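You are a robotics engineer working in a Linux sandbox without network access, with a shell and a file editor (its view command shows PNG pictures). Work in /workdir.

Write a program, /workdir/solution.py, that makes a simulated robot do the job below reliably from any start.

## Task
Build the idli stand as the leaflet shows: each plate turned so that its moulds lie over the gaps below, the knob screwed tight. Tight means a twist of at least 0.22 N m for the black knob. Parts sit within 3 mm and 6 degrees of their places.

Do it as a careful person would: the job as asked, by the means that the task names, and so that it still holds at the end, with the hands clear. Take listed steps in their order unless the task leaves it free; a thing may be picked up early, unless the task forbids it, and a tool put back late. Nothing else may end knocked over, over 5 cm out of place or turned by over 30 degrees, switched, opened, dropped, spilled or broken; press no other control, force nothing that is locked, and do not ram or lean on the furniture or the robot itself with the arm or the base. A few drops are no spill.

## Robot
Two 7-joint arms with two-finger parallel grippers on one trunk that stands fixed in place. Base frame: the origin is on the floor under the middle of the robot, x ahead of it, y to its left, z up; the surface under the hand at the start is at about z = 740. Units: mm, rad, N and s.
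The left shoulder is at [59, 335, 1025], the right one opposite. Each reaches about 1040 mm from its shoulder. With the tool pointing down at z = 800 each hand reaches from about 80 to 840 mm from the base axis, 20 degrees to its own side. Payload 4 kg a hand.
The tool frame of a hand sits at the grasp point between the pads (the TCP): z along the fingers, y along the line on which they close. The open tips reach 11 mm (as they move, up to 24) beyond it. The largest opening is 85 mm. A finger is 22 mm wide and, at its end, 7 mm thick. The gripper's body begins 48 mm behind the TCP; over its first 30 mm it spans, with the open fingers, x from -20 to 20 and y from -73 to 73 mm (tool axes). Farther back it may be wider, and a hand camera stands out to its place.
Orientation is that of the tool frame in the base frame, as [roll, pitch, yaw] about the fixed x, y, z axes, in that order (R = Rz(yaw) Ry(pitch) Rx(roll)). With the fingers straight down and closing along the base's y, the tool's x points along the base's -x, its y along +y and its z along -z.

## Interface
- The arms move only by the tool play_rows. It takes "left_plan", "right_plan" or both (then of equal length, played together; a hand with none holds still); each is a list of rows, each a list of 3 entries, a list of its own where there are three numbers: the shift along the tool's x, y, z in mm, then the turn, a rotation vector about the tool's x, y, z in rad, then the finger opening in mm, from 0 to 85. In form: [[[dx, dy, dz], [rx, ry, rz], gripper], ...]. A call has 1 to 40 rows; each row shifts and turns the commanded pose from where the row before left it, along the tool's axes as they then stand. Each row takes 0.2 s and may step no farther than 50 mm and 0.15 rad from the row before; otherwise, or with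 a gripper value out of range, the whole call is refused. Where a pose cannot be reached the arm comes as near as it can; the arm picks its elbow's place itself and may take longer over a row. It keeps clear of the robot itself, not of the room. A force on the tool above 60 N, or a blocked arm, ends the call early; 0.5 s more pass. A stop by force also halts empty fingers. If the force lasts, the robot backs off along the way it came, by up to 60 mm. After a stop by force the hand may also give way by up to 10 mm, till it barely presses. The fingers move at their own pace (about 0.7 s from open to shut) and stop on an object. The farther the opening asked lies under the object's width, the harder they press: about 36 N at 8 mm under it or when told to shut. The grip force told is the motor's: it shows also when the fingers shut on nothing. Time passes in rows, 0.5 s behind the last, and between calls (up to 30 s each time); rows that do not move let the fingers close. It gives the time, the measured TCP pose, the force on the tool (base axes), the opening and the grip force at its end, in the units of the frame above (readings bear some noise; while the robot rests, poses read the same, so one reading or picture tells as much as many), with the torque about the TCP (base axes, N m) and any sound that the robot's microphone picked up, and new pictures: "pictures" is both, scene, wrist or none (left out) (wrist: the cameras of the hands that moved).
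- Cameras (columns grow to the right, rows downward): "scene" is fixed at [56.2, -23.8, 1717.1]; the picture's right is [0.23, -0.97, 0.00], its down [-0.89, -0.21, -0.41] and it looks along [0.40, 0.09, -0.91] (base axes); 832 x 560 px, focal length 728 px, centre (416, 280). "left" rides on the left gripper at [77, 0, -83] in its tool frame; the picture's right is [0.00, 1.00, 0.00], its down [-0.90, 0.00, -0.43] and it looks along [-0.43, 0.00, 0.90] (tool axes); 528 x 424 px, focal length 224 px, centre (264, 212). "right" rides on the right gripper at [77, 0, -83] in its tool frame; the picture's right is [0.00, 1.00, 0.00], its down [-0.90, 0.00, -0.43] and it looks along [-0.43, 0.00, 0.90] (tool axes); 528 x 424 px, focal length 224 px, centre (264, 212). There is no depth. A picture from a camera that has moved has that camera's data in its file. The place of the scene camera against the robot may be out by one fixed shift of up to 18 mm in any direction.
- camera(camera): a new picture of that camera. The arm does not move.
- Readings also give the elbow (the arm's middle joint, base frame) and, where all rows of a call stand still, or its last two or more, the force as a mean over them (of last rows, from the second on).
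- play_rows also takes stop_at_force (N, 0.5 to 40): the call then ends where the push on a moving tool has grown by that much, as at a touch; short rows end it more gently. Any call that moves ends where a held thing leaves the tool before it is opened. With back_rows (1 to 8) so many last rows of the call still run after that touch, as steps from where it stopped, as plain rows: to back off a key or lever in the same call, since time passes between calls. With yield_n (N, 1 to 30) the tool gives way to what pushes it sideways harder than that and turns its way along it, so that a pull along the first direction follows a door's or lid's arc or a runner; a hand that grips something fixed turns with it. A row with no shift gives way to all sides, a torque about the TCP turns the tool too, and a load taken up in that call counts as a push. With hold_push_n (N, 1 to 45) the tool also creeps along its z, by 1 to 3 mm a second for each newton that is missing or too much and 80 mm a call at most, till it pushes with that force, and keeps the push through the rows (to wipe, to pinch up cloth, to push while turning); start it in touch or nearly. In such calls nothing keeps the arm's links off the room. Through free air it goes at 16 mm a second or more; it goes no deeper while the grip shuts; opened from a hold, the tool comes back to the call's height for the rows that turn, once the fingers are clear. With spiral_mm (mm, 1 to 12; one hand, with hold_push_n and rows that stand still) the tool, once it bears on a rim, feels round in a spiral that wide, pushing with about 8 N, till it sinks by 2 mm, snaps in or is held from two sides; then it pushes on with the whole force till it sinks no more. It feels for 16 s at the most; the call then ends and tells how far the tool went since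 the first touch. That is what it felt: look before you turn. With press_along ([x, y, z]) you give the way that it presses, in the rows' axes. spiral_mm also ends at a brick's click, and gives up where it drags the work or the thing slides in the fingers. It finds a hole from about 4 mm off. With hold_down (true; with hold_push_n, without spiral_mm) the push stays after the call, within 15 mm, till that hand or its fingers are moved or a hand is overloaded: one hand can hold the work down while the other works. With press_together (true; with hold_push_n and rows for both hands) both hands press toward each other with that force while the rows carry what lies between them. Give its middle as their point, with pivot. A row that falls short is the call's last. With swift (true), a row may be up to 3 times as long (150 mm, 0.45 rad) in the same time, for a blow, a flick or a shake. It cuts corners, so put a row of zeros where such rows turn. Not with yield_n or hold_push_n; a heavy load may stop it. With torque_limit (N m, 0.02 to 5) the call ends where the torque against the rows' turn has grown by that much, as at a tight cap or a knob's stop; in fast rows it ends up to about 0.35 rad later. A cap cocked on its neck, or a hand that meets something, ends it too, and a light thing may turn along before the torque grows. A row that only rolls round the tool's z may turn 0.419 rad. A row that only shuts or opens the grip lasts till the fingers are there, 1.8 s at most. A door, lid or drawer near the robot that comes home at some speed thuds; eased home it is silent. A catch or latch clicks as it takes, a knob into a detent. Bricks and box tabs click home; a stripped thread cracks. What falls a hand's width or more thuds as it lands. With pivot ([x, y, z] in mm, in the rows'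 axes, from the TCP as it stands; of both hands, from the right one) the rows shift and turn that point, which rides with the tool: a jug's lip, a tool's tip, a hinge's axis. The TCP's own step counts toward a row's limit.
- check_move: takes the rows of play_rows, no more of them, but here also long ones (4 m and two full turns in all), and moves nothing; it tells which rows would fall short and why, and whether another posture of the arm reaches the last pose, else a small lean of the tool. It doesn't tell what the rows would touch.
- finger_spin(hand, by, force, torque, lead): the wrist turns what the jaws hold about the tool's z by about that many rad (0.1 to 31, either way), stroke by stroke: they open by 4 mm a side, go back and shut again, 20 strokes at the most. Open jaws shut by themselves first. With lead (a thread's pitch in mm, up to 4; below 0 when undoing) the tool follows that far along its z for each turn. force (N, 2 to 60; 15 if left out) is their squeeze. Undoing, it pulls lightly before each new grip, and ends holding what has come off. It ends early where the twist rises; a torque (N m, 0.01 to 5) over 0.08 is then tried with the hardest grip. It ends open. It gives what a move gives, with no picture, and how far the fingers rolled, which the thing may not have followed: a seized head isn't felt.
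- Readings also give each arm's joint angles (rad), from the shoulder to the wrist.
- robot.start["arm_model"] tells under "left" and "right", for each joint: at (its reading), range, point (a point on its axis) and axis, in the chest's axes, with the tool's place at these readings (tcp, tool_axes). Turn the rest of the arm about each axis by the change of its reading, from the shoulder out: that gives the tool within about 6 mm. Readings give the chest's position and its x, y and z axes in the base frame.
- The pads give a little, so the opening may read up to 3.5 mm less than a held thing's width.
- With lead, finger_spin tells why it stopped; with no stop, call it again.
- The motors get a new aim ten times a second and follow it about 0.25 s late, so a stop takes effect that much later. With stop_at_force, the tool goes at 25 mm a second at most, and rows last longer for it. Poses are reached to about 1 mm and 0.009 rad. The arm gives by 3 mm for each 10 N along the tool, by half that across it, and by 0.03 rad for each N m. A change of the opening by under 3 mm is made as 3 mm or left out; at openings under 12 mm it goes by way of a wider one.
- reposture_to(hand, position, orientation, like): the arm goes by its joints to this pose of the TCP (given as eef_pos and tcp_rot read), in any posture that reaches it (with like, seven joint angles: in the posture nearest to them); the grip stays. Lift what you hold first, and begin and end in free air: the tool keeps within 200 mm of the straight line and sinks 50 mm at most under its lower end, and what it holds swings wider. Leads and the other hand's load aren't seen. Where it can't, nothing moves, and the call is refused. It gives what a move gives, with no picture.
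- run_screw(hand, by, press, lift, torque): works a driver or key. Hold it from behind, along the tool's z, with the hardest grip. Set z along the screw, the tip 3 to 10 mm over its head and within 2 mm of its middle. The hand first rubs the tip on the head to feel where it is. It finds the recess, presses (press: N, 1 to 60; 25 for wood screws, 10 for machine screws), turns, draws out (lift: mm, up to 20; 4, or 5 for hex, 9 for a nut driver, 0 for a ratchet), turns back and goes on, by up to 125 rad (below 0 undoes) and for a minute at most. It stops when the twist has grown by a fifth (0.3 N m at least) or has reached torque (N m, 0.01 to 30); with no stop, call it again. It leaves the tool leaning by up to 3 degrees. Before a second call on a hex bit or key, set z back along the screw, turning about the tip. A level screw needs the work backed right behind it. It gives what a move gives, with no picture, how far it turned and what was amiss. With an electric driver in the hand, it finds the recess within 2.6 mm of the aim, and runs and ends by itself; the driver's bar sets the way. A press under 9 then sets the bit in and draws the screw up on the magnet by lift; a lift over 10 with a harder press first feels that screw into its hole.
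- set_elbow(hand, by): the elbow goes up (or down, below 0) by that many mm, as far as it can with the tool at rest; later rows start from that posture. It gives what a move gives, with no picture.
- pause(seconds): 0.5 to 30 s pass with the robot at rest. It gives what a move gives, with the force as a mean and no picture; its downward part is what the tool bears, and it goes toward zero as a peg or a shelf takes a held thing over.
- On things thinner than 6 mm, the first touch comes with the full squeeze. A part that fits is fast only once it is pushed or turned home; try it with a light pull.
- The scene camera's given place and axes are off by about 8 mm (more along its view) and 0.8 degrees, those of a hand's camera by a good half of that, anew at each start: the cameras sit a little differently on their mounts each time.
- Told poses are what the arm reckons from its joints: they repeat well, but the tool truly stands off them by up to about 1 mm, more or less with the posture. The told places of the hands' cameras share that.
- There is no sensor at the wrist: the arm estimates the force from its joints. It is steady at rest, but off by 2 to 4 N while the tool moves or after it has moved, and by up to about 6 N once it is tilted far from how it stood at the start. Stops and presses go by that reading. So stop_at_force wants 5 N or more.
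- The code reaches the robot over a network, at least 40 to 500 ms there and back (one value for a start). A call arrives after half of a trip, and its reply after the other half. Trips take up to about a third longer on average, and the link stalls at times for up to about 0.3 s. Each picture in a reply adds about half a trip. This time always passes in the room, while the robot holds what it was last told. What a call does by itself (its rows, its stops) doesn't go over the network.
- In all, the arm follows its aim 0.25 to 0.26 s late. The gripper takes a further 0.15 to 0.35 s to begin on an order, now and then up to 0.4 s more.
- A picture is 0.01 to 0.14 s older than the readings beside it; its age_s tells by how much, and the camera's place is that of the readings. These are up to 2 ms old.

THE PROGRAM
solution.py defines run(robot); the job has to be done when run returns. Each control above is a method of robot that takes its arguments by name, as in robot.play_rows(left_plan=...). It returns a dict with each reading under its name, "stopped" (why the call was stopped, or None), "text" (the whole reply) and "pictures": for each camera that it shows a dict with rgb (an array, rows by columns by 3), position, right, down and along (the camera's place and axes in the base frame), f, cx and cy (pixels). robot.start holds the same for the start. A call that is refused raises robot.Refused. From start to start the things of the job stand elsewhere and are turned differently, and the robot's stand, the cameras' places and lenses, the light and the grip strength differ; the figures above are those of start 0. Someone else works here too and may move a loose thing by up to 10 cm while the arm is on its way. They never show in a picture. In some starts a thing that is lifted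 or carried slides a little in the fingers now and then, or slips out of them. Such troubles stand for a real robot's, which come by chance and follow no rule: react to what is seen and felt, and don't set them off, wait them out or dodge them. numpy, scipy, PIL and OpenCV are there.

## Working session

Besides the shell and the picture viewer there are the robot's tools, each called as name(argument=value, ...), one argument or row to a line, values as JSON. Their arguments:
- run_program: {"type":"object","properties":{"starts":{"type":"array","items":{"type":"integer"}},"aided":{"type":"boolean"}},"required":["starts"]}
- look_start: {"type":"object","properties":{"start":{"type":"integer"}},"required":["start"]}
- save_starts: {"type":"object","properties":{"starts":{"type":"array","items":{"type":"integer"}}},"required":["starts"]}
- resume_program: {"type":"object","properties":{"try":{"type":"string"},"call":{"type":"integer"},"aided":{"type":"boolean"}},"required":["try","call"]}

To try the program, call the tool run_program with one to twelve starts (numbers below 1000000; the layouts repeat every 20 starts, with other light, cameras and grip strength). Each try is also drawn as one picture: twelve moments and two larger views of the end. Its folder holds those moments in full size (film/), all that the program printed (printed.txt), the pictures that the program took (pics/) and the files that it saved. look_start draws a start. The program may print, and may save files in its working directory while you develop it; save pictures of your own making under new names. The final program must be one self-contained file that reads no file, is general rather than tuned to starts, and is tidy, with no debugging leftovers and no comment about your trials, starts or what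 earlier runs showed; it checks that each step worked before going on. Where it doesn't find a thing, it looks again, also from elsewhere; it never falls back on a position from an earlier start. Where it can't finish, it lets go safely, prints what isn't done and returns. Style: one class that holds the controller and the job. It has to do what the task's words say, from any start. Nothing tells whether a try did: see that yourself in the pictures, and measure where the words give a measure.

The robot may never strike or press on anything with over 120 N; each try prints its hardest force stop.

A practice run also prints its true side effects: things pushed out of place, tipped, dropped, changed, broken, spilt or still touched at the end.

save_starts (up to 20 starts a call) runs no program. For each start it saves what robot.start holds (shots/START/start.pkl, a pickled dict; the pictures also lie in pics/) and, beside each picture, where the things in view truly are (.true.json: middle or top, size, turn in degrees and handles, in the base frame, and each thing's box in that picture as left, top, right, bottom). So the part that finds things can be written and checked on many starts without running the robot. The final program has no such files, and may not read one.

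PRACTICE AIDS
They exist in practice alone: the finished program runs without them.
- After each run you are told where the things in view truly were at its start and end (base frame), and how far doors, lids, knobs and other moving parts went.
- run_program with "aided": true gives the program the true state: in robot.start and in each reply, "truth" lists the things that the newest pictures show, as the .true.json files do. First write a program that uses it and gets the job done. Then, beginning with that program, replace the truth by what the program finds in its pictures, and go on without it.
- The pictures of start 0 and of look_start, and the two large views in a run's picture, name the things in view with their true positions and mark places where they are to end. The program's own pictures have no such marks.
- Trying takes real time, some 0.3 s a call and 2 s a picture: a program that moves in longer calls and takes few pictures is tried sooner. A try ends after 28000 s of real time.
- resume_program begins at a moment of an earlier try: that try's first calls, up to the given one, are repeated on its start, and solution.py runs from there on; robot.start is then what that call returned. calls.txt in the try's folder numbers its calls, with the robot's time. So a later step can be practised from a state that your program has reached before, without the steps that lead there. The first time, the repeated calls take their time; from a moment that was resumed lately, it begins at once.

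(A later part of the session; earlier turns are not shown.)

run_program(
  starts=[1,7,11,13,18,19],
  aided=true,
)

```text
start 1: the program ran to its end; ended at 1229 s after 726 calls; force stops 0; side effects: none; picture: runs/015_start1/film.png
truly, at the start (base frame, mm): idli stand foot middle [416.0, -2.0, 823.0], turned -83.0 degrees; spacer sleeve middle [306.0, 53.0, 751.0], turned 18.0 degrees; idli plate middle [327.0, 192.0, 752.0], turned 108.0 degrees; spacer sleeve middle [537.0, 85.0, 751.0], turned 164.0 degrees; idli plate middle [344.0, -240.0, 752.0], turned 162.0 degrees; spacer sleeve middle [624.0, 28.0, 751.0], turned 119.0 degrees; idli plate middle [556.0, 209.0, 752.0], turned 82.0 degrees; spacer sleeve middle [297.0, -56.0, 751.0], turned -173.0 degrees; idli plate middle [541.0, -217.0, 752.0], turned 123.0 degrees; red washer middle [557.0, -32.0, 742.0], turned 106.0 degrees; black knob middle [258.0, 21.0, 755.0], turned -99.0 degrees; chilli chutney middle [480.0, -431.0, 757.0], turned -65.0 degrees; leaflet middle [786.0, 25.0, 873.0], turned -94.0 degrees; samosa middle [400.0, -430.0, 757.0], turned 21.0 degrees; steel tray middle [395.0, -470.0, 745.0], turned 90.0 degrees; samosa middle [316.0, -430.0, 757.0], turned 7.0 degrees
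truly, at the end (base frame, mm): idli stand foot middle [447.0, 1.0, 823.0], turned -106.0 degrees; idli plate middle [448.0, 0.0, 842.0], turned 51.0 degrees; idli plate middle [447.0, 0.0, 808.0], turned -173.0 degrees; idli plate middle [447.0, 0.0, 876.0], turned 95.0 degrees; idli plate middle [447.0, 1.0, 774.0], turned 144.0 degrees; red washer middle [448.0, 1.0, 891.0], turned 71.0 degrees; black knob middle [447.0, 1.0, 909.0], turned -139.0 degrees; samosa middle [391.0, -510.0, 757.0], turned -166.0 degrees; fennel cup middle [290.0, 490.0, 761.0], turned 170.0 degrees; samosa middle [306.0, -510.0, 757.0], turned -180.0 degrees; samosa middle [400.0, -430.0, 757.0], turned 21.0 degrees; samosa middle [316.0, -430.0, 757.0], turned 7.0 degrees; steel tray middle [395.0, -470.0, 745.0], turned 90.0 degrees; turmeric cup middle [298.0, 582.0, 761.0], turned 130.0 degrees; mint chutney middle [480.0, -509.0, 757.0], turned -90.0 degrees; chilli chutney middle [480.0, -431.0, 757.0], turned -65.0 degrees
724 The idli stand is built and its knob is tight.

start 7: the program ran to its end; ended at 1096 s after 839 calls; force stops 0; side effects: none; picture: runs/015_start7/film.png
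truly, at the start (base frame, mm): idli stand foot middle [455.0, 15.0, 823.0], turned 86.0 degrees; spacer sleeve middle [586.0, 70.0, 751.0], turned 68.0 degrees; idli plate middle [359.0, 259.0, 752.0], turned 97.0 degrees; spacer sleeve middle [353.0, -3.0, 751.0], turned -156.0 degrees; idli plate middle [353.0, -219.0, 752.0], turned 161.0 degrees; spacer sleeve middle [223.0, -81.0, 751.0], turned 95.0 degrees; idli plate middle [555.0, 205.0, 752.0], turned 2.0 degrees; spacer sleeve middle [325.0, 107.0, 751.0], turned -30.0 degrees; idli plate middle [530.0, -205.0, 752.0], turned 128.0 degrees; red washer middle [610.0, -46.0, 742.0], turned 103.0 degrees; black knob middle [292.0, -24.0, 755.0], turned -58.0 degrees; chilli chutney middle [480.0, -431.0, 757.0], turned -65.0 degrees; samosa middle [400.0, -430.0, 757.0], turned 21.0 degrees; steel tray middle [395.0, -470.0, 745.0], turned 90.0 degrees; samosa middle [316.0, -430.0, 757.0], turned 7.0 degrees; mint chutney middle [480.0, -509.0, 757.0], turned -90.0 degrees
truly, at the end (base frame, mm): idli stand foot middle [490.0, 46.0, 823.0], turned 36.0 degrees; idli plate middle [490.0, 45.0, 774.0], turned -42.0 degrees; idli plate middle [490.0, 45.0, 876.0], turned 85.0 degrees; idli plate middle [490.0, 45.0, 808.0], turned -90.0 degrees; idli plate middle [490.0, 46.0, 842.0], turned 42.0 degrees; red washer middle [490.0, 45.0, 891.0], turned 74.0 degrees; black knob middle [490.0, 46.0, 909.0], turned 157.0 degrees; samosa middle [391.0, -510.0, 757.0], turned -166.0 degrees; fennel cup middle [290.0, 490.0, 761.0], turned 170.0 degrees; samosa middle [306.0, -510.0, 757.0], turned -180.0 degrees; samosa middle [400.0, -430.0, 757.0], turned 21.0 degrees; samosa middle [316.0, -430.0, 757.0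], turned 7.0 degrees; steel tray middle [395.0, -470.0, 745.0], turned 90.0 degrees; mint chutney middle [480.0, -509.0, 757.0], turned -90.0 degrees; turmeric cup middle [298.0, 582.0, 761.0], turned 130.0 degrees; chilli chutney middle [480.0, -431.0, 757.0], turned -65.0 degrees
837 The idli stand is built and its knob is tight.

start 11: the program ran to its end; ended at 1124 s after 787 calls; force stops 0; side effects: none; picture: runs/015_start11/film.png
truly, at the start (base frame, mm): idli stand foot middle [660.0, -6.0, 823.0], turned 176.0 degrees; spacer sleeve middle [318.0, -61.0, 751.0], turned -175.0 degrees; idli plate middle [412.0, 273.0, 752.0], turned -166.0 degrees; spacer sleeve middle [409.0, -87.0, 751.0], turned -162.0 degrees; idli plate middle [448.0, -240.0, 752.0], turned 150.0 degrees; spacer sleeve middle [400.0, -39.0, 751.0], turned -158.0 degrees; idli plate middle [645.0, 185.0, 752.0], turned 116.0 degrees; spacer sleeve middle [466.0, 128.0, 751.0], turned 84.0 degrees; idli plate middle [656.0, -226.0, 752.0], turned 130.0 degrees; red washer middle [493.0, 75.0, 742.0], turned 38.0 degrees; black knob middle [508.0, -11.0, 755.0], turned -110.0 degrees; fennel cup middle [390.0, 490.0, 761.0], turned 170.0 degrees; spice tin lid middle [565.0, 490.0, 756.0], turned 90.0 degrees; samosa middle [415.0, -431.0, 757.0], turned 7.0 degrees; samosa middle [500.0, -430.0, 757.0], turned 21.0 degrees
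truly, at the end (base frame, mm): idli stand foot middle [661.0, -8.0, 823.0], turned 165.0 degrees; idli plate middle [661.0, -8.0, 876.0], turned 129.0 degrees; idli plate middle [660.0, -8.0, 808.0], turned 133.0 degrees; idli plate middle [661.0, -9.0, 774.0], turned 89.0 degrees; idli plate middle [660.0, -8.0, 842.0], turned 176.0 degrees; red washer middle [660.0, -8.0, 891.0], turned 22.0 degrees; black knob middle [661.0, -8.0, 909.0], turned -158.0 degrees; fennel cup middle [390.0, 490.0, 761.0], turned 170.0 degrees; samosa middle [405.0, -510.0, 757.0], turned -180.0 degrees; samosa middle [415.0, -431.0, 757.0], turned 7.0 degrees; turmeric cup middle [398.0, 582.0, 761.0], turned 130.0 degrees; samosa middle [491.0, -510.0, 757.0], turned -166.0 degrees; samosa middle [500.0, -430.0, 757.0], turned 21.0 degrees; steel tray middle [495.0, -470.0, 745.0], turned 90.0 degrees; mustard cup middle [390.0, 674.0, 761.0], turned 90.0 degrees; mint chutney middle [580.0, -509.0, 757.0], turned -90.0 degrees
785 The idli stand is built and its knob is tight.

start 13: the program ran to its end; ended at 899 s after 633 calls; force stops 0; side effects: none; picture: runs/015_start13/film.png
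truly, at the start (base frame, mm): idli stand foot middle [441.0, 25.0, 823.0], turned -90.0 degrees; spacer sleeve middle [283.0, -13.0, 751.0], turned 165.0 degrees; idli plate middle [322.0, 234.0, 752.0], turned 99.0 degrees; spacer sleeve middle [289.0, 101.0, 751.0], turned 113.0 degrees; idli plate middle [341.0, -188.0, 752.0], turned 159.0 degrees; spacer sleeve middle [242.0, -7.0, 751.0], turned -109.0 degrees; idli plate middle [540.0, 188.0, 752.0], turned 90.0 degrees; spacer sleeve middle [474.0, -66.0, 751.0], turned 156.0 degrees; idli plate middle [543.0, -193.0, 752.0], turned 178.0 degrees; red washer middle [589.0, -38.0, 742.0], turned -140.0 degrees; black knob middle [342.0, -42.0, 755.0], turned 87.0 degrees; chilli chutney middle [480.0, -431.0, 757.0], turned -65.0 degrees; samosa middle [400.0, -430.0, 757.0], turned 21.0 degrees; leaflet middle [778.0, -87.0, 873.0], turned -96.0 degrees; spice tin lid middle [465.0, 490.0, 756.0], turned 90.0 degrees; steel tray middle [395.0, -470.0, 745.0], turned 90.0 degrees
truly, at the end (base frame, mm): idli plate middle [441.0, 25.0, 876.0], turned 49.0 degrees; idli plate middle [441.0, 24.0, 842.0], turned -174.0 degrees; idli plate middle [441.0, 24.0, 774.0], turned 99.0 degrees; idli plate middle [441.0, 24.0, 808.0], turned -128.0 degrees; red washer middle [441.0, 25.0, 891.0], turned -102.0 degrees; black knob middle [441.0, 25.0, 909.0], turned 67.0 degrees; samosa middle [391.0, -510.0, 757.0], turned -166.0 degrees; fennel cup middle [290.0, 490.0, 761.0], turned 170.0 degrees; samosa middle [400.0, -430.0, 757.0], turned 21.0 degrees; samosa middle [306.0, -510.0, 757.0], turned -180.0 degrees; samosa middle [316.0, -430.0, 757.0], turned 7.0 degrees; steel tray middle [395.0, -470.0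, 745.0], turned 90.0 degrees; mint chutney middle [480.0, -509.0, 757.0], turned -90.0 degrees; turmeric cup middle [298.0, 582.0, 761.0], turned 130.0 degrees; chilli chutney middle [480.0, -431.0, 757.0], turned -65.0 degrees; spice tin lid middle [465.0, 490.0, 756.0], turned 90.0 degrees
631 The idli stand is built and its knob is tight.

start 18: the program ran to its end; ended at 1106 s after 665 calls; force stops 0; side effects: none; picture: runs/015_start18/film.png
truly, at the start (base frame, mm): idli stand foot middle [621.0, -70.0, 823.0], turned -94.0 degrees; spacer sleeve middle [598.0, 60.0, 751.0], turned 33.0 degrees; idli plate middle [428.0, 263.0, 752.0], turned 108.0 degrees; spacer sleeve middle [524.0, 86.0, 751.0], turned 21.0 degrees; idli plate middle [427.0, -211.0, 752.0], turned -178.0 degrees; spacer sleeve middle [344.0, -51.0, 751.0], turned 121.0 degrees; idli plate middle [656.0, 274.0, 752.0], turned 99.0 degrees; spacer sleeve middle [712.0, 49.0, 751.0], turned -15.0 degrees; idli plate middle [610.0, -238.0, 752.0], turned -1.0 degrees; red washer middle [609.0, 111.0, 742.0], turned 20.0 degrees; black knob middle [406.0, -37.0, 755.0], turned -124.0 degrees; samosa middle [500.0, -380.0, 757.0], turned 21.0 degrees; chilli chutney middle [580.0, -381.0, 757.0], turned -65.0 degrees; samosa middle [416.0, -380.0, 757.0], turned 7.0 degrees; steel tray middle [495.0, -420.0, 745.0], turned 90.0 degrees; samosa middle [491.0, -460.0, 757.0], turned -166.0 degrees
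truly, at the end (base frame, mm): idli stand foot middle [628.0, -74.0, 823.0], turned -102.0 degrees; idli plate middle [628.0, -74.0, 842.0], turned 21.0 degrees; idli plate middle [628.0, -74.0, 808.0], turned -113.0 degrees; idli plate middle [628.0, -74.0, 876.0], turned 64.0 degrees; idli plate middle [628.0, -74.0, 774.0], turned 23.0 degrees; red washer middle [628.0, -74.0, 891.0], turned -12.0 degrees; black knob middle [628.0, -74.0, 909.0], turned -159.0 degrees; fennel cup middle [390.0, 540.0, 761.0], turned 170.0 degrees; samosa middle [406.0, -460.0, 757.0], turned -180.0 degrees; samosa middle [416.0, -380.0, 757.0], turned 7.0 degrees; samosa middle [491.0, -460.0, 757.0], turned -166.0 degrees; turmeric cup middle [398.0, 632.0, 761.0], turned 130.0 degrees; samosa middle [500.0, -380.0, 757.0], turned 21.0 degrees; steel tray middle [495.0, -420.0, 745.0], turned 90.0 degrees; mint chutney middle [580.0, -459.0, 757.0], turned -90.0 degrees; spice tin lid middle [565.0, 540.0, 756.0], turned 90.0 degrees
663 The idli stand is built and its knob is tight.

start 19: the program ran to its end; ended at 1196 s after 788 calls; force stops 0; side effects: none; picture: runs/015_start19/film.png
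truly, at the start (base frame, mm): idli stand foot middle [455.0, 0.0, 823.0], turned 90.0 degrees; spacer sleeve middle [585.0, -4.0, 751.0], turned -62.0 degrees; idli plate middle [329.0, 270.0, 752.0], turned -172.0 degrees; spacer sleeve middle [353.0, -50.0, 751.0], turned 172.0 degrees; idli plate middle [334.0, -198.0, 752.0], turned 158.0 degrees; spacer sleeve middle [322.0, 103.0, 751.0], turned 13.0 degrees; idli plate middle [522.0, 212.0, 752.0], turned 91.0 degrees; spacer sleeve middle [574.0, 98.0, 751.0], turned -27.0 degrees; idli plate middle [550.0, -200.0, 752.0], turned 176.0 degrees; red washer middle [265.0, -48.0, 742.0], turned -109.0 degrees; black knob middle [354.0, 31.0, 755.0], turned 87.0 degrees; spice tin lid middle [465.0, 490.0, 756.0], turned 90.0 degrees; fennel cup middle [290.0, 490.0, 761.0], turned 170.0 degrees; leaflet middle [789.0, -52.0, 873.0], turned -99.0 degrees; chilli chutney middle [480.0, -431.0, 757.0], turned -65.0 degrees; samosa middle [400.0, -430.0, 757.0], turned 21.0 degrees
truly, at the end (base frame, mm): idli stand foot middle [454.0, 4.0, 823.0], turned 87.0 degrees; idli plate middle [454.0, 3.0, 876.0], turned 124.0 degrees; idli plate middle [454.0, 4.0, 808.0], turned -143.0 degrees; idli plate middle [454.0, 3.0, 842.0], turned 81.0 degrees; idli plate middle [455.0, 3.0, 774.0], turned 174.0 degrees; red washer middle [455.0, 3.0, 891.0], turned -118.0 degrees; black knob middle [454.0, 4.0, 909.0], turned -12.0 degrees; samosa middle [391.0, -510.0, 757.0], turned -166.0 degrees; fennel cup middle [290.0, 490.0, 761.0], turned 170.0 degrees; samosa middle [306.0, -510.0, 757.0], turned -180.0 degrees; samosa middle [400.0, -430.0, 757.0], turned 21.0 degrees; samosa middle [316.0, -430.0, 757.0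], turned 7.0 degrees; steel tray middle [395.0, -470.0, 745.0], turned 90.0 degrees; mint chutney middle [480.0, -509.0, 757.0], turned -90.0 degrees; turmeric cup middle [298.0, 582.0, 761.0], turned 130.0 degrees; chilli chutney middle [480.0, -431.0, 757.0], turned -65.0 degrees
786 The idli stand is built and its knob is tight.
```

```bash
cd /workdir && ls && ls dev runs | head -100 && wc -l dev/p_*.py dev/final.py
```

```text
__pycache__
dev
pics
runs
shots
solution.py
start0
dev:
M0.pkl
a.py
a.txt
b.py
b.txt
c1.py
c2.py
c3.py
c4.py
c5.py
c6.py
d1.py
d2.py
e0.npy
f1.py
f2.py
final.py
g1.py
g2.py
g3.py
h1.py
h2.py
h3.py
h4.py
hold_012_start10.pkl
hold_012_start11.pkl
hold_012_start13.pkl
hold_012_start14.pkl
hold_012_start15.pkl
hold_012_start16.pkl
hold_012_start17.pkl
hold_012_start6.pkl
hold_012_start8.pkl
hold_012_start9.pkl
kin.py
lg.py
lib0.py
loc_012_start10.pkl
loc_012_start11.pkl
loc_012_start13.pkl
loc_012_start14.pkl
loc_012_start15.pkl
loc_012_start16.pkl
loc_012_start17.pkl
loc_012_start6.pkl
loc_012_start8.pkl
loc_012_start9.pkl
m.py
m0.npy
mk.sh
notes.py
o.png
o1.png
o2.png
old
p_const.py
p_dbg.py
p_geo.py
p_head.py
p_job.py
p_motion.py
p_vis.py
rp.py
sc0.png
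sc1.png
sc2.png
sc3.png
sc4.png
sim.py
sim2.py
sl.py
t1.py
t2.py
t3.py
tr.py
u.py
v.py
x_drop.py

runs:
002_start0
003_start0
004_start0
005_start0
006_start0
007_start1
007_start2
007_start3
007_start4
007_start5
007_start6
008_start0
009_start0
010_start0
011_start1
011_start11
011_start2
011_start3
011_start4
    24 dev/p_const.py
    46 dev/p_dbg.py
   112 dev/p_geo.py
    17 dev/p_head.py
   655 dev/p_job.py
    80 dev/p_motion.py
   325 dev/p_vis.py
  1133 dev/final.py
  2392 total
```

```bash
cd /workdir && cat dev/p_head.py dev/p_const.py dev/p_geo.py
```

```text
"""Build the idli stand: four times a spacer sleeve and a plate, then the washer and the knob.

Lengths are in mm, angles in rad.  A hand pose is [x, y, z, yaw, lean]: the TCP, the turn about the
vertical, and how far the hand leans over to its camera's side.  Parts that go far down the rod are
held with a leaning hand, so that the rod passes beside the palm and nothing has to be let fall.
"""
from contextlib import suppress
from types import SimpleNamespace

import cv2
import numpy as np
from scipy import ndimage
from scipy.optimize import least_squares
from scipy.spatial.transform import Rotation

HANDS = ("left", "right")
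SIDE = {"left": 1.0, "right": -1.0}

STEPS = ("sleeve", "plate") * 4 + ("washer", "knob")
ROD = 167.0  # the rod's tip over the table
STACK = 143.0  # the uppermost plate's rim over the table
THREAD = 7.0  # how far the knob stands over its seat when its thread begins to bite
FREE_TURNS = 4.5  # the knob runs at least so far before it meets its seat
TIGHT = 0.22  # the least twist of the knob, in N m
SURELY_TIGHT = 0.7  # twist readings are noisy: tightening goes on till their excess over TIGHT adds up to this
KNOB_STEP = np.pi / 28  # the knob's turn from one twist reading to the next
STROKES = ((0.0, np.pi), (-0.3, np.pi / 2), (-0.5, np.pi / 2))  # the hand's lean and turn at the knob
TRIES = 8
SURVEYS = 25

TRAVEL = 232.0  # the TCP's height over the table on the way from place to place
OPEN_BY = 16.0
PARKED = np.array([360.0, 480.0, 1080.0, 1.2, 0.0])  # this and the yaws below: for the left hand
LEANS = (0.0, 0.35, 0.5, 0.61)
RIGHTING_LEANS = (0.7, -0.87)  # a quarter turn from either is a lean that keeps the hand off the table
GRASP_YAWS = np.arange(-1.0, 2.7, 0.26)
PLACE_YAWS = np.array([0.0, 0.6, 1.2, 1.8])
SURVEY_SPOTS = (((370, 170, 0), (560, 170, 0)), ((470, 320, 0.6), (320, 60, 0), (600, 60, 0)))  # x, y, yaw
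CALIBRATION_VIEWS = ((0.7, 0.0, 190), (0.6, -0.15, 110), (1.3, 0.45, 110), (2.0, 0.5, 130), (2.7, 0.05, 100),
                     (1.6, 0.25, 180))  # yaw, lean, height
PECKS = 18  # places tried round the rod, in a spiral, where a part does not slide on

# ---------------------------------------------------------------------------------- hand and arm

PAD_HALF = 11.0
EASY_POSTURE = np.array([-0.14, 0.52, -0.75, 1.39, 0.35, 1.37, 2.53])


def wrap(angle, period=2 * np.pi):
    return (angle + period / 2) % period - period / 2


def heading(angle):
    return np.stack([np.cos(angle), np.sin(angle), np.zeros_like(angle)], -1)


def tool_axes(yaw, lean):
    """The tool's axes, as columns, for one or many poses."""
    yaw, lean = np.broadcast_arrays(np.asarray(yaw, float), np.asarray(lean, float))
    ahead, up = heading(yaw), np.array([0.0, 0.0, 1.0])
    cos, sin = np.cos(lean)[..., None], np.sin(lean)[..., None]
    return np.stack([-ahead * cos - up * sin, heading(yaw + np.pi / 2), ahead * sin - up * cos], -1)


def tip_reach(opening):
    """How far the fingertips stand beyond the TCP; they swing on links 57 mm long."""
    return np.sqrt(57.0 ** 2 - (opening / 2 - 5.5) ** 2) - 32.5


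def pose_for(point, in_hand, yaw, lean):
    """The pose that puts the tool's point in_hand on a point of the room."""
    return np.r_[point - tool_axes(yaw, lean) @ in_hand, yaw, lean]


def raised(pose, by):
    return pose + np.array([0, 0, by, 0, 0])


def hand_boxes(opening):
    """Boxes round the hand, as lowest and highest corner in the tool frame."""
    tip, inner = tip_reach(opening), opening / 2
    boxes = [[(-20, -45, -104), (20, 45, -48)], [(-38, -40, -140), (38, 40, -104)],
             [(-48, -48, -330), (48, 48, -140)], [(40, -46, -200), (82, 46, -135)],
             [(-55, -20, -120), (-27, 20, -82)], [(60, -16, -118), (99, 16, -79)]]
    for half, outer, back, front in ((PAD_HALF, inner + 13, tip - 40, tip),
                                     (19, inner + 26, tip - 52, tip - 36), (19, 72, -83, tip - 52)):
        boxes += [[(-half, inner, back), (half, outer, front)], [(-half, -outer, back), (half, -inner, front)]]
    return np.array(boxes, float)


def clearance(pose, opening, points):
    """The least distance from the hand to any of the points, up to 30."""
    local = (points - pose[:3]) @ tool_axes(pose[3], pose[4])
    local = local[(np.abs(local - [22, 0, -150]) < [107, 102, 210]).all(1), None]
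    boxes = hand_boxes(opening)
    outside = np.maximum(np.maximum(boxes[:, 0] - local, local - boxes[:, 1]), 0)
    return np.sqrt((outside ** 2).sum(-1).min(initial=900))


def ring(centre, radius, count):
    return np.asarray(centre, float) + radius * heading(np.arange(count) * 2 * np.pi / count)


def column(xy, radius, bottom, top):
    """Points all over the side of an upright cylinder."""
    count = int(np.clip(radius, 8, 64))
    return np.vstack([ring([xy[0], xy[1], z], radius, count) for z in np.arange(top, bottom - 1e-6, -8.0)])


def arm_chain(model, angles):
    """For rows of joint angles: the TCP, the tool's axes, and each joint's place and axis."""
    turn, shift = np.tile(np.eye(3), (len(angles), 1, 1)), np.zeros((len(angles), 3))
    places, axes = [], []
    for point, axis, change in zip(model.point, model.axis, (angles - model.at).T):
        places.append(turn @ point + shift)
        axes.append(turn @ axis)
        cross = np.cross(np.eye(3), axis)
        turn = turn @ (np.eye(3) + np.sin(change)[:, None, None] * cross
                       + (1 - np.cos(change))[:, None, None] * (cross @ cross))
        shift = places[-1] - turn @ point
    return turn @ model.tcp + shift, turn @ model.tool, np.stack(places, 1), np.stack(axes, 1)


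def arm_follow(model, angles, paths, other_arm):
    """Follow many paths of poses as the arm would, with the least joint motion.

    Returns the last joint angles and each path's strain: 0 is easy, 1 or more is not to be tried.
    """
    angles = np.tile(angles, (len(paths), 1))
    strain = np.zeros(len(paths))
    for start, end in zip(paths.swapaxes(0, 1)[:-1], paths.swapaxes(0, 1)[1:]):
        steps = int(np.abs((end - start) / [30, 30, 30, 0.12, 0.08]).max()) + 1
        for share in np.linspace(0, 1, steps + 1)[1:]:
            pose = start + share * (end - start)
            goal = tool_axes(pose[:, 3], pose[:, 4])
            for _ in range(3):
                tcp, tool, places, axes = arm_chain(model, angles)
                miss = np.c_[(pose[:, :3] - tcp) / 300, np.cross(tool, goal, axis=1).sum(2) / 2]
                jac = np.concatenate([np.cross(axes, tcp[:, None] - places) / 300, axes], 2)
                gram = jac.swapaxes(1, 2) @ jac
                angles = angles + (jac @ np.linalg.solve(gram + 1e-4 * np.eye(6), miss[..., None]))[..., 0]
            room = np.minimum(angles - model.range[:, 0], model.range[:, 1] - angles).min(1)
            agility = np.sqrt(np.abs(np.linalg.eigvalsh(gram)[:, 0]))
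            apart = np.linalg.norm(arm_points(tcp, places)[:, :, None] - other_arm, axis=-1).min((1, 2))
            strain = np.max([strain, (0.45 - room) / 0.38, (0.3 - agility) / 0.26, (240 - apart) / 90,
                             (1200 - places[:, 3, 2]) / 180, np.linalg.norm(miss, axis=1) / 0.02], axis=0)
    return angles, strain


def arm_points(tcp, places):
    """Points along the arm from the shoulder to the TCP."""
    joints = np.stack([places[:, 1], places[:, 3], places[:, 5], tcp], 1)
    return np.concatenate([joints[:, :-1] * (1 - s) + joints[:, 1:] * s for s in (0.25, 0.5, 0.75, 1)], 1)
```

```bash
cd /workdir && cat dev/p_vis.py
```

```text
# ----------------------------------------------------------------------------------------- parts

LIGHT, TINT = 0, 1
LOWER, FACE, UPPER, FLANK = -1, 0, 1, 2


def arc(radius, height, channel, sign, count, side=FACE, centre=(0, 0, 0), lobe=0.0):
    """A level circle on a part, as rows: point, outward way, channel, sign of the outward slope, side."""
    angles = np.arange(count) * 2 * np.pi / count
    points = centre + heading(angles) * (radius + lobe * np.cos(8 * angles))[:, None] + [0, 0, height]
    return np.c_[points, heading(angles), np.tile([channel, sign, side], (count, 1))]


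def drum(radius, bottom, top, channel, sign, count, lobe=0.0):
    """The rows that make up a cylinder's silhouette, from whichever side it is seen."""
    flanks = [arc(radius, height, channel, sign, 32, FLANK) for height in np.arange(bottom + 3, top - 2, 2.0)]
    return np.vstack([arc(radius, top, channel, sign, count, UPPER, lobe=lobe),
                      arc(radius, bottom, channel, sign, count, LOWER, lobe=lobe), *flanks])


def plate_outline():
    quarters = np.arange(4) * np.pi / 2
    moulds = [arc(28.2, 14.3, LIGHT, 0, 40, centre=45.8 * heading(turn)) for turn in quarters]
    holes = [arc(2.0, 14.3, LIGHT, 0, 8, centre=radius * heading(turn + np.pi / 4 + aside))
             for turn in quarters for radius, aside in ((59.8, 0), (68.8, -0.11), (68.8, 0.11))]
    return np.vstack([arc(79.5, 17.5, TINT, -1, 120), *moulds, *holes])


# radius and height; top: the level of the face seen from above; period: the turn that leaves it alike;
# width: where it is gripped; tips: the fingertips' height in that grip; under: the level that it rests
# on when on the rod; falls: the ways it may lie after a fall, as its tilt and its underside's height.
PARTS = {
    "foot": SimpleNamespace(radius=60, height=12, top=5, period=0, falls=(), outline=arc(60, 5, TINT, -1, 120)),
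    "plate": SimpleNamespace(radius=80, height=24.6, top=17, period=np.pi / 2, width=22, tips=14, under=12.4,
                             falls=((0.08, 4), (0.18, 9), (0.3, 15), (0.43, 22), (0.57, 32), (0.72, 42), (0.88, 53)),
                             outline=plate_outline()),
    "sleeve": SimpleNamespace(radius=9, height=22, top=22, period=0, width=18, tips=4, under=0,
                              falls=((np.pi / 2, 9),),
                              outline=np.vstack([arc(4.7, 22, LIGHT, 1, 48), drum(9, 0, 22, LIGHT, 0, 32),
                                                 drum(9, 0, 22, TINT, -1, 32)])),
    "washer": SimpleNamespace(radius=13, height=5, top=4, period=0, width=26, tips=-1.5, under=0, falls=(),
                              outline=np.vstack([arc(5.2, 5, TINT, 1, 24), drum(13, 0, 5, TINT, -1, 48)])),
    "knob": SimpleNamespace(radius=17, height=31, top=28, period=np.pi / 4, width=34, tips=12, under=0, falls=(),
                            outline=drum(16.2, 17, 30, LIGHT, 1, 64, lobe=0.8)),
}

# ---------------------------------------------------------------------------------------- vision

FINGER_ROW = 248
MAP_STEP = 1.5
MAP = np.stack(np.meshgrid(np.arange(130, 900, MAP_STEP), np.arange(-600, 600, MAP_STEP), indexing="ij"), -1)
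RESTING = (5, 5, 0, 0.2, 0, 0)  # how far a place may give in a fit: x, y, z, yaw, along and across its tilt
LEVEL = (5, 5, 2, 0.2, 0, 0)
LYING = (5, 5, 0, 0, 0, 0.2)
LOOSE = (5, 5, 5, 0.2, 0.1, 0.1)


def make_view(picture):
    """A picture with its camera and with the slopes of its brightness and of its tint."""
    rgb = picture["rgb"].astype(np.float32)
    light = cv2.GaussianBlur(rgb @ np.float32([0.5, 0.35, 0.15]), (0, 0), 0.7) / 3.0
    tint = cv2.GaussianBlur(rgb @ np.float32([0.7, -1.0, 0.3]), (0, 0), 1.2)
    return SimpleNamespace(rgb=rgb, slopes=np.dstack([*np.gradient(light)[::-1], *np.gradient(tint)[::-1]]),
                           position=np.array(picture["position"], float), f=picture["f"],
                           axes=np.column_stack([picture["right"], picture["down"], picture["along"]]),
                           centre=np.array([picture["cx"], picture["cy"]]) - 0.5)


def remounted(view, mount):
    """The view with its camera shifted and turned by the mount's error."""
    return SimpleNamespace(**{**vars(view), "position": view.position + view.axes @ mount[:3],
                              "axes": view.axes @ Rotation.from_rotvec(mount[3:]).as_matrix()})


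def project(view, points):
    local = (points - view.position) @ view.axes
    return view.centre + view.f * local[..., :2] / np.maximum(local[..., 2:], 1.0)


def sample(image, pixels):
    if not pixels.size:
        return np.zeros(pixels.shape[:2] + image.shape[2:])
    return cv2.remap(image, pixels.astype(np.float32), None, cv2.INTER_CUBIC)


def placed(points, place):
    """Points of a part in the room.  Its place is [x, y, z of its underside, yaw, tilt about x, about y]."""
    turn = Rotation.from_rotvec([place[4], place[5], 0]) * Rotation.from_rotvec([0, 0, place[3]])
    return points @ turn.as_matrix().T + place[:3]


def place_from(origin, turn):
    """The place of a part whose axes are the columns of a matrix."""
    about = np.cross([0, 0, 1], turn[:, 2])
    tilt = about * np.arccos(min(turn[2, 2], 1)) / max(np.linalg.norm(about), 1e-9)
    upright = Rotation.from_rotvec(-tilt).as_matrix() @ turn
    return np.r_[origin, np.arctan2(upright[1, 0], upright[0, 0]), tilt[:2]]


def axis_of(place):
    return placed([0, 0, 1], place) - place[:3]


def askew(place):
    return np.linalg.norm(place[4:]) > 0.05


def outline_in(view, kind, place):
    """The rows of a part's outline that a view should show, and their outward ways in the picture."""
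    rows = PARTS[kind].outline
    points, side = placed(rows[:, :3], place), rows[:, 8]
    outward, axis = placed(rows[:, 3:6], place) - place[:3], axis_of(place)
    sight, pixels = points - view.position, project(view, points)
    along = np.where(side[:, None] == FLANK, axis, np.cross(axis, outward))
    ways = (project(view, points + 0.1 * along) - pixels)[:, ::-1] * [-1, 1]
    ways *= np.sign((ways * (project(view, points + outward) - pixels)).sum(1, keepdims=True))
    facing = (outward * sight).sum(1) / np.linalg.norm(np.cross(sight, axis), axis=1)
    inside = (np.abs(pixels - view.centre) < view.centre - 3).all(1)
    ring_shown = np.where(side == FACE, 1, side * facing) * (sight @ axis) < 0
    shown = np.where(side == FLANK, np.abs(facing) < 0.1, ring_shown)
    shown &= inside & (inside.mean() > 0.25)
    return rows[shown], ways[shown] / np.maximum(np.linalg.norm(ways[shown], axis=1, keepdims=True), 1e-9)


def edge_slopes(view, rows, ways, pixels):
    """The slope across the outline, and the whole slope, at several pixels for each of its rows."""
    slopes = sample(view.slopes, pixels)
    slopes = np.where(rows[:, 6:7] == LIGHT, slopes[..., :2], slopes[..., 2:])
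    across = (slopes * ways).sum(-1)
    return np.where(rows[:, 7] == 0, np.abs(across), across * rows[:, 7]), np.linalg.norm(slopes, axis=-1)


def outline_match(view, kind, place, shifts=np.zeros((1, 3))):
    """How well the picture's edges follow the outline, up to 1, for each shift of the place."""
    rows, ways = outline_in(view, kind, place)
    if not len(rows):
        return np.zeros(len(shifts))
    across, whole = edge_slopes(view, rows, ways, project(view, placed(rows[:, :3], place) + shifts[:, None]))
    agreed = across * np.abs(across) / (whole ** 2 + 1)
    return np.where(rows[:, 7] == 0, 1.5 * agreed - 0.5 * whole ** 2 / (whole ** 2 + 1), agreed).mean(1)


def nearest_edges(view, kind, place, reach):
    """For the outline's points: the strongest edge across it within so many pixels."""
    rows, ways = outline_in(view, kind, place)
    steps = np.linspace(-reach, reach, 41)
    pixels = project(view, placed(rows[:, :3], place)) + steps[:, None, None] * ways
    across, whole = edge_slopes(view, rows, ways, pixels)
    best = across.argmax(0), np.arange(len(rows))
    good = (best[0] % 40 > 0) & (across[best] > np.maximum(0.7, 0.8 * whole[best]))
    return rows[good, :3], ways[good], pixels[best][good]


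def edge_misses(view, edges, place):
    points, ways, pixels = edges
    return ((project(view, placed(points, place)) - pixels) * ways).sum(1)


def refine(views, kind, place, slack):
    """Fit a place to the edges near its outline, as far as the slack lets it give."""
    start, moves = place, np.diag(slack)[np.asarray(slack) > 0]
    way = np.arctan2(place[5], place[4])
    moves[:, 4:] = moves[:, 4:] @ heading(way + np.array([0, np.pi / 2]))[:, :2]
    step = np.zeros(len(moves))
    for pixels in (2.5, 2.0, 1.5):
        edges = [nearest_edges(view, kind, place, pixels) for view in views]
        step = least_squares(lambda x: np.concatenate([0.4 * x] + [edge_misses(view, found, start + x @ moves)
                                                                   for view, found in zip(views, edges)]),
                             step, loss="soft_l1", f_scale=0.3).x
        place = start + step @ moves
    return place


def grid(reach, step):
    steps = np.linspace(-reach, reach, 2 * int(min(reach / step, 40)) + 1)
    return np.stack(np.meshgrid(steps, steps, 0), -1).reshape(-1, 3)


def locate(view, kind, guess, reach, slack=RESTING, sure=0.4):
    """Look for a part's outline within reach of a guessed place.  Gives its place, or None."""
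    part, place = PARTS[kind], np.array(guess, float)
    for span in (reach, 3.0):
        shifts = grid(span, 0.75)
        place[:3] += shifts[outline_match(view, kind, place, shifts).argmax()]
        if part.period:
            turned = place + np.outer(np.linspace(-0.5, 0.5, 61) * part.period, np.eye(6)[3])
            place = max(turned, key=lambda option: outline_match(view, kind, option)[0])
    if outline_match(view, kind, place)[0] <= 0:
        return None
    place = refine([view], kind, place, slack)
    return place if outline_match(view, kind, place)[0] >= sure else None


def drop_of(view, kind, place):
    """How far under a place the view shows the part, or None if it does not show it."""
    drops = np.arange(-8, 12, 0.5)
    match = outline_match(view, kind, place, np.outer(drops, [0, 0, -1]))
    return drops[match.argmax()] if match.max() > 0.22 else None


def on_level(view, point, level):
    """Where the view's ray through a point crosses a height."""
    return view.position + (point - view.position) * (level - view.position[2]) / (point[2] - view.position[2])


def locate_fallen(view, kind, point, table):
    """The places in which a tilted part may lie, about where the view shows a point."""
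    part, tried = PARTS[kind], []
    shifts = grid(0.3 * part.radius + 4, 0.02 * part.radius + 0.7)
    for tilt, height in part.falls:
        for way in np.linspace(0, 2 * np.pi, int(6 + 18 * tilt), endpoint=False):
            place = np.r_[0, 0, table + height, 0, tilt * heading(way)[:2]]
            middle = placed([0, 0, 0.6 * part.height], place)
            place[:3] += on_level(view, point, middle[2]) - middle
            match = outline_match(view, kind, place, shifts)
            tried.append((-match.max(), place + np.r_[shifts[match.argmax()], 0, 0, 0]))
    places = [place for _, place in sorted(tried, key=lambda entry: entry[0])[:6]]
    for sure in (0.2, 0.4):
        places = [locate(view, kind, place, 4, LOOSE if kind == "plate" else LYING, sure) for place in places if place is not None]
    return places


def fit_mount(views, places):
    """The mount's error and the plate's place that explain several views of one plate, and the pixel error."""
    edges = [nearest_edges(view, "plate", near, 1.5) for view, near in zip(views, places)]
    x = np.r_[np.zeros(6), places[0][:4]]

    def misses(x):
        seen = [edge_misses(remounted(view, x[:6]), found, np.r_[x[6:], 0, 0]) for view, found in zip(views, edges)]
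        return np.concatenate([*seen, x[:6] * [0.1, 0.1, 0.1, 50, 50, 50]])

    fit = least_squares(misses, x, x_scale="jac", loss="soft_l1", f_scale=0.3)
    return fit.x[:6], np.r_[fit.x[6:], 0, 0], np.median(np.abs(fit.fun))


def from_above(view, level):
    """The view laid onto the map at a height: how unlike the green table it is, its log brightness, where it holds."""
    logs = np.log(cv2.GaussianBlur(view.rgb, (0, 0), 0.6) + 8)
    green = logs @ np.float32([-0.7, 1.0, -0.3])
    foreign = (np.percentile(green[:FINGER_ROW], 65) - green) / 0.14
    pixels = project(view, np.dstack([MAP, np.full(MAP.shape[:2], level)]))
    shown = (pixels > 1).all(-1) & (pixels < [green.shape[1] - 2, FINGER_ROW]).all(-1)
    return sample(foreign, pixels), sample(logs[..., 1], pixels), shown


def ring_mean(image, inner, outer):
    steps = np.arange(-(outer // MAP_STEP), outer // MAP_STEP + 1) * MAP_STEP
    radius = np.hypot(*np.meshgrid(steps, steps))
    kernel = ((radius >= inner) & (radius <= outer)).astype(np.float32)
    return cv2.filter2D(image.astype(np.float32), -1, kernel / kernel.sum())


def likeness(view, kind, table, upright):
    """A map of how much each spot looks like such a part lying on the table, up to 1."""
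    part = PARTS[kind]
    foreign, light, shown = from_above(view, table + part.top)
    red, radius = foreign > 2.5, part.radius
    solid = np.clip(foreign, 0, 1) * (red == (kind == "washer"))
    around = radius + 4, radius + 11
    score = (np.minimum(ring_mean(solid, radius * 0.5, radius * 0.7), ring_mean(solid, radius * 0.72, radius * 0.93))
             - ring_mean(np.clip(2 * foreign - 0.3, 0, 1), *around))
    if kind == "sleeve" and upright:
        score = np.minimum(score + 0.2, 2.5 * (ring_mean(light, 5.5, 8) - ring_mean(light, 0, 2.5)))
    if kind == "knob":
        score = np.minimum(score, 4 * (ring_mean(light, *around) - ring_mean(light, 0, radius)))
    return score * (ring_mean(shown, *around) > 0.9)


def likely_spots(views, kind, table, known, upright):
    """Views, and points in them that look like such a part and are on no known one; the likeliest first."""
    part, level, spots = PARTS[kind], table + PARTS[kind].top, []
    for view in views:
        score = likeness(view, kind, table, upright)
        for other, place in known:
            middle = on_level(view, placed([0, 0, PARTS[other].top], place), level)
            score[np.linalg.norm(MAP - middle[:2], axis=-1) < PARTS[other].radius + 5 - 0.6 * part.radius] = 0
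        while score.max() > (0.45 if upright else 0.2):
            spot = MAP.reshape(-1, 2)[score.argmax()]
            spots.append((score.max(), view, np.r_[spot, level]))
            score[np.linalg.norm(MAP - spot, axis=-1) < 1.5 * part.radius] = 0
    return [spot[1:] for spot in sorted(spots, key=lambda spot: -spot[0])]


def add_best(found, kind, rated, least):
    """Add the best rated places to those found, but no part twice."""
    for rating, place in sorted(rated, key=lambda entry: -entry[0]):
        apart = all(np.linalg.norm((place - other)[:2]) > 0.6 * PARTS[kind].radius + 12 for other in found)
        if rating > least and apart:
            found.append(place)


def find_parts(views, kind, table, count, known, thorough):
    """The places of up to so many parts of a kind on the table, apart from the known kinds and places.

    A thorough search also finds parts that are tilted or not clearly seen, if the views agree on them.
    """
    found = [place for other, place in known if other == kind]
    first = len(found)
    seen = [(view, locate(view, kind, np.r_[point[:2], table, 0, 0, 0], 5))
            for view, point in likely_spots(views, kind, table, known, True)[:30]]
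    seen = [(outline_match(view, kind, place)[0], place) for view, place in seen if place is not None]
    add_best(found, kind, seen, 0.78 if kind == "plate" else 0.67)
    if thorough and len(found) < first + count:
        places = [place for _, place in seen]
        for view, point in likely_spots(views, kind, table, known + [(kind, place) for place in found], False)[:12]:
            places += [place for place in locate_fallen(view, kind, point, table) if place is not None]
        agreed = [np.mean([outline_match(view, kind, place, grid(2, 1)).max() for view in views]) for place in places]
        add_best(found, kind, zip(agreed, places), 0.33)
    return found[first:first + count]


def map_table(views, table, known):
    """How far each spot is from all that is not bare table, and points on the things that are not known.

    These are taken to rise steeply from their edges, as a leaflet does.
    """
    maps = [from_above(view, table + 10) for view in views]
    bare = np.any([shown & (cv2.blur(foreign, (3, 3)) < 0.4) for foreign, _, shown in maps], axis=0)
    other = np.maximum.accumulate(bare, axis=0) & ~bare
    for place, radius in known:
        other &= np.linalg.norm(MAP - place[:2], axis=-1) > radius + 25
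    inside = MAP_STEP * ndimage.distance_transform_edt(ndimage.binary_opening(other, iterations=2))
    tops = np.dstack([MAP, table + np.minimum(45 + 2.7 * inside, 270)])
    return MAP_STEP * ndimage.distance_transform_edt(bare), tops[::8, ::8][inside[::8, ::8] > 0]
```

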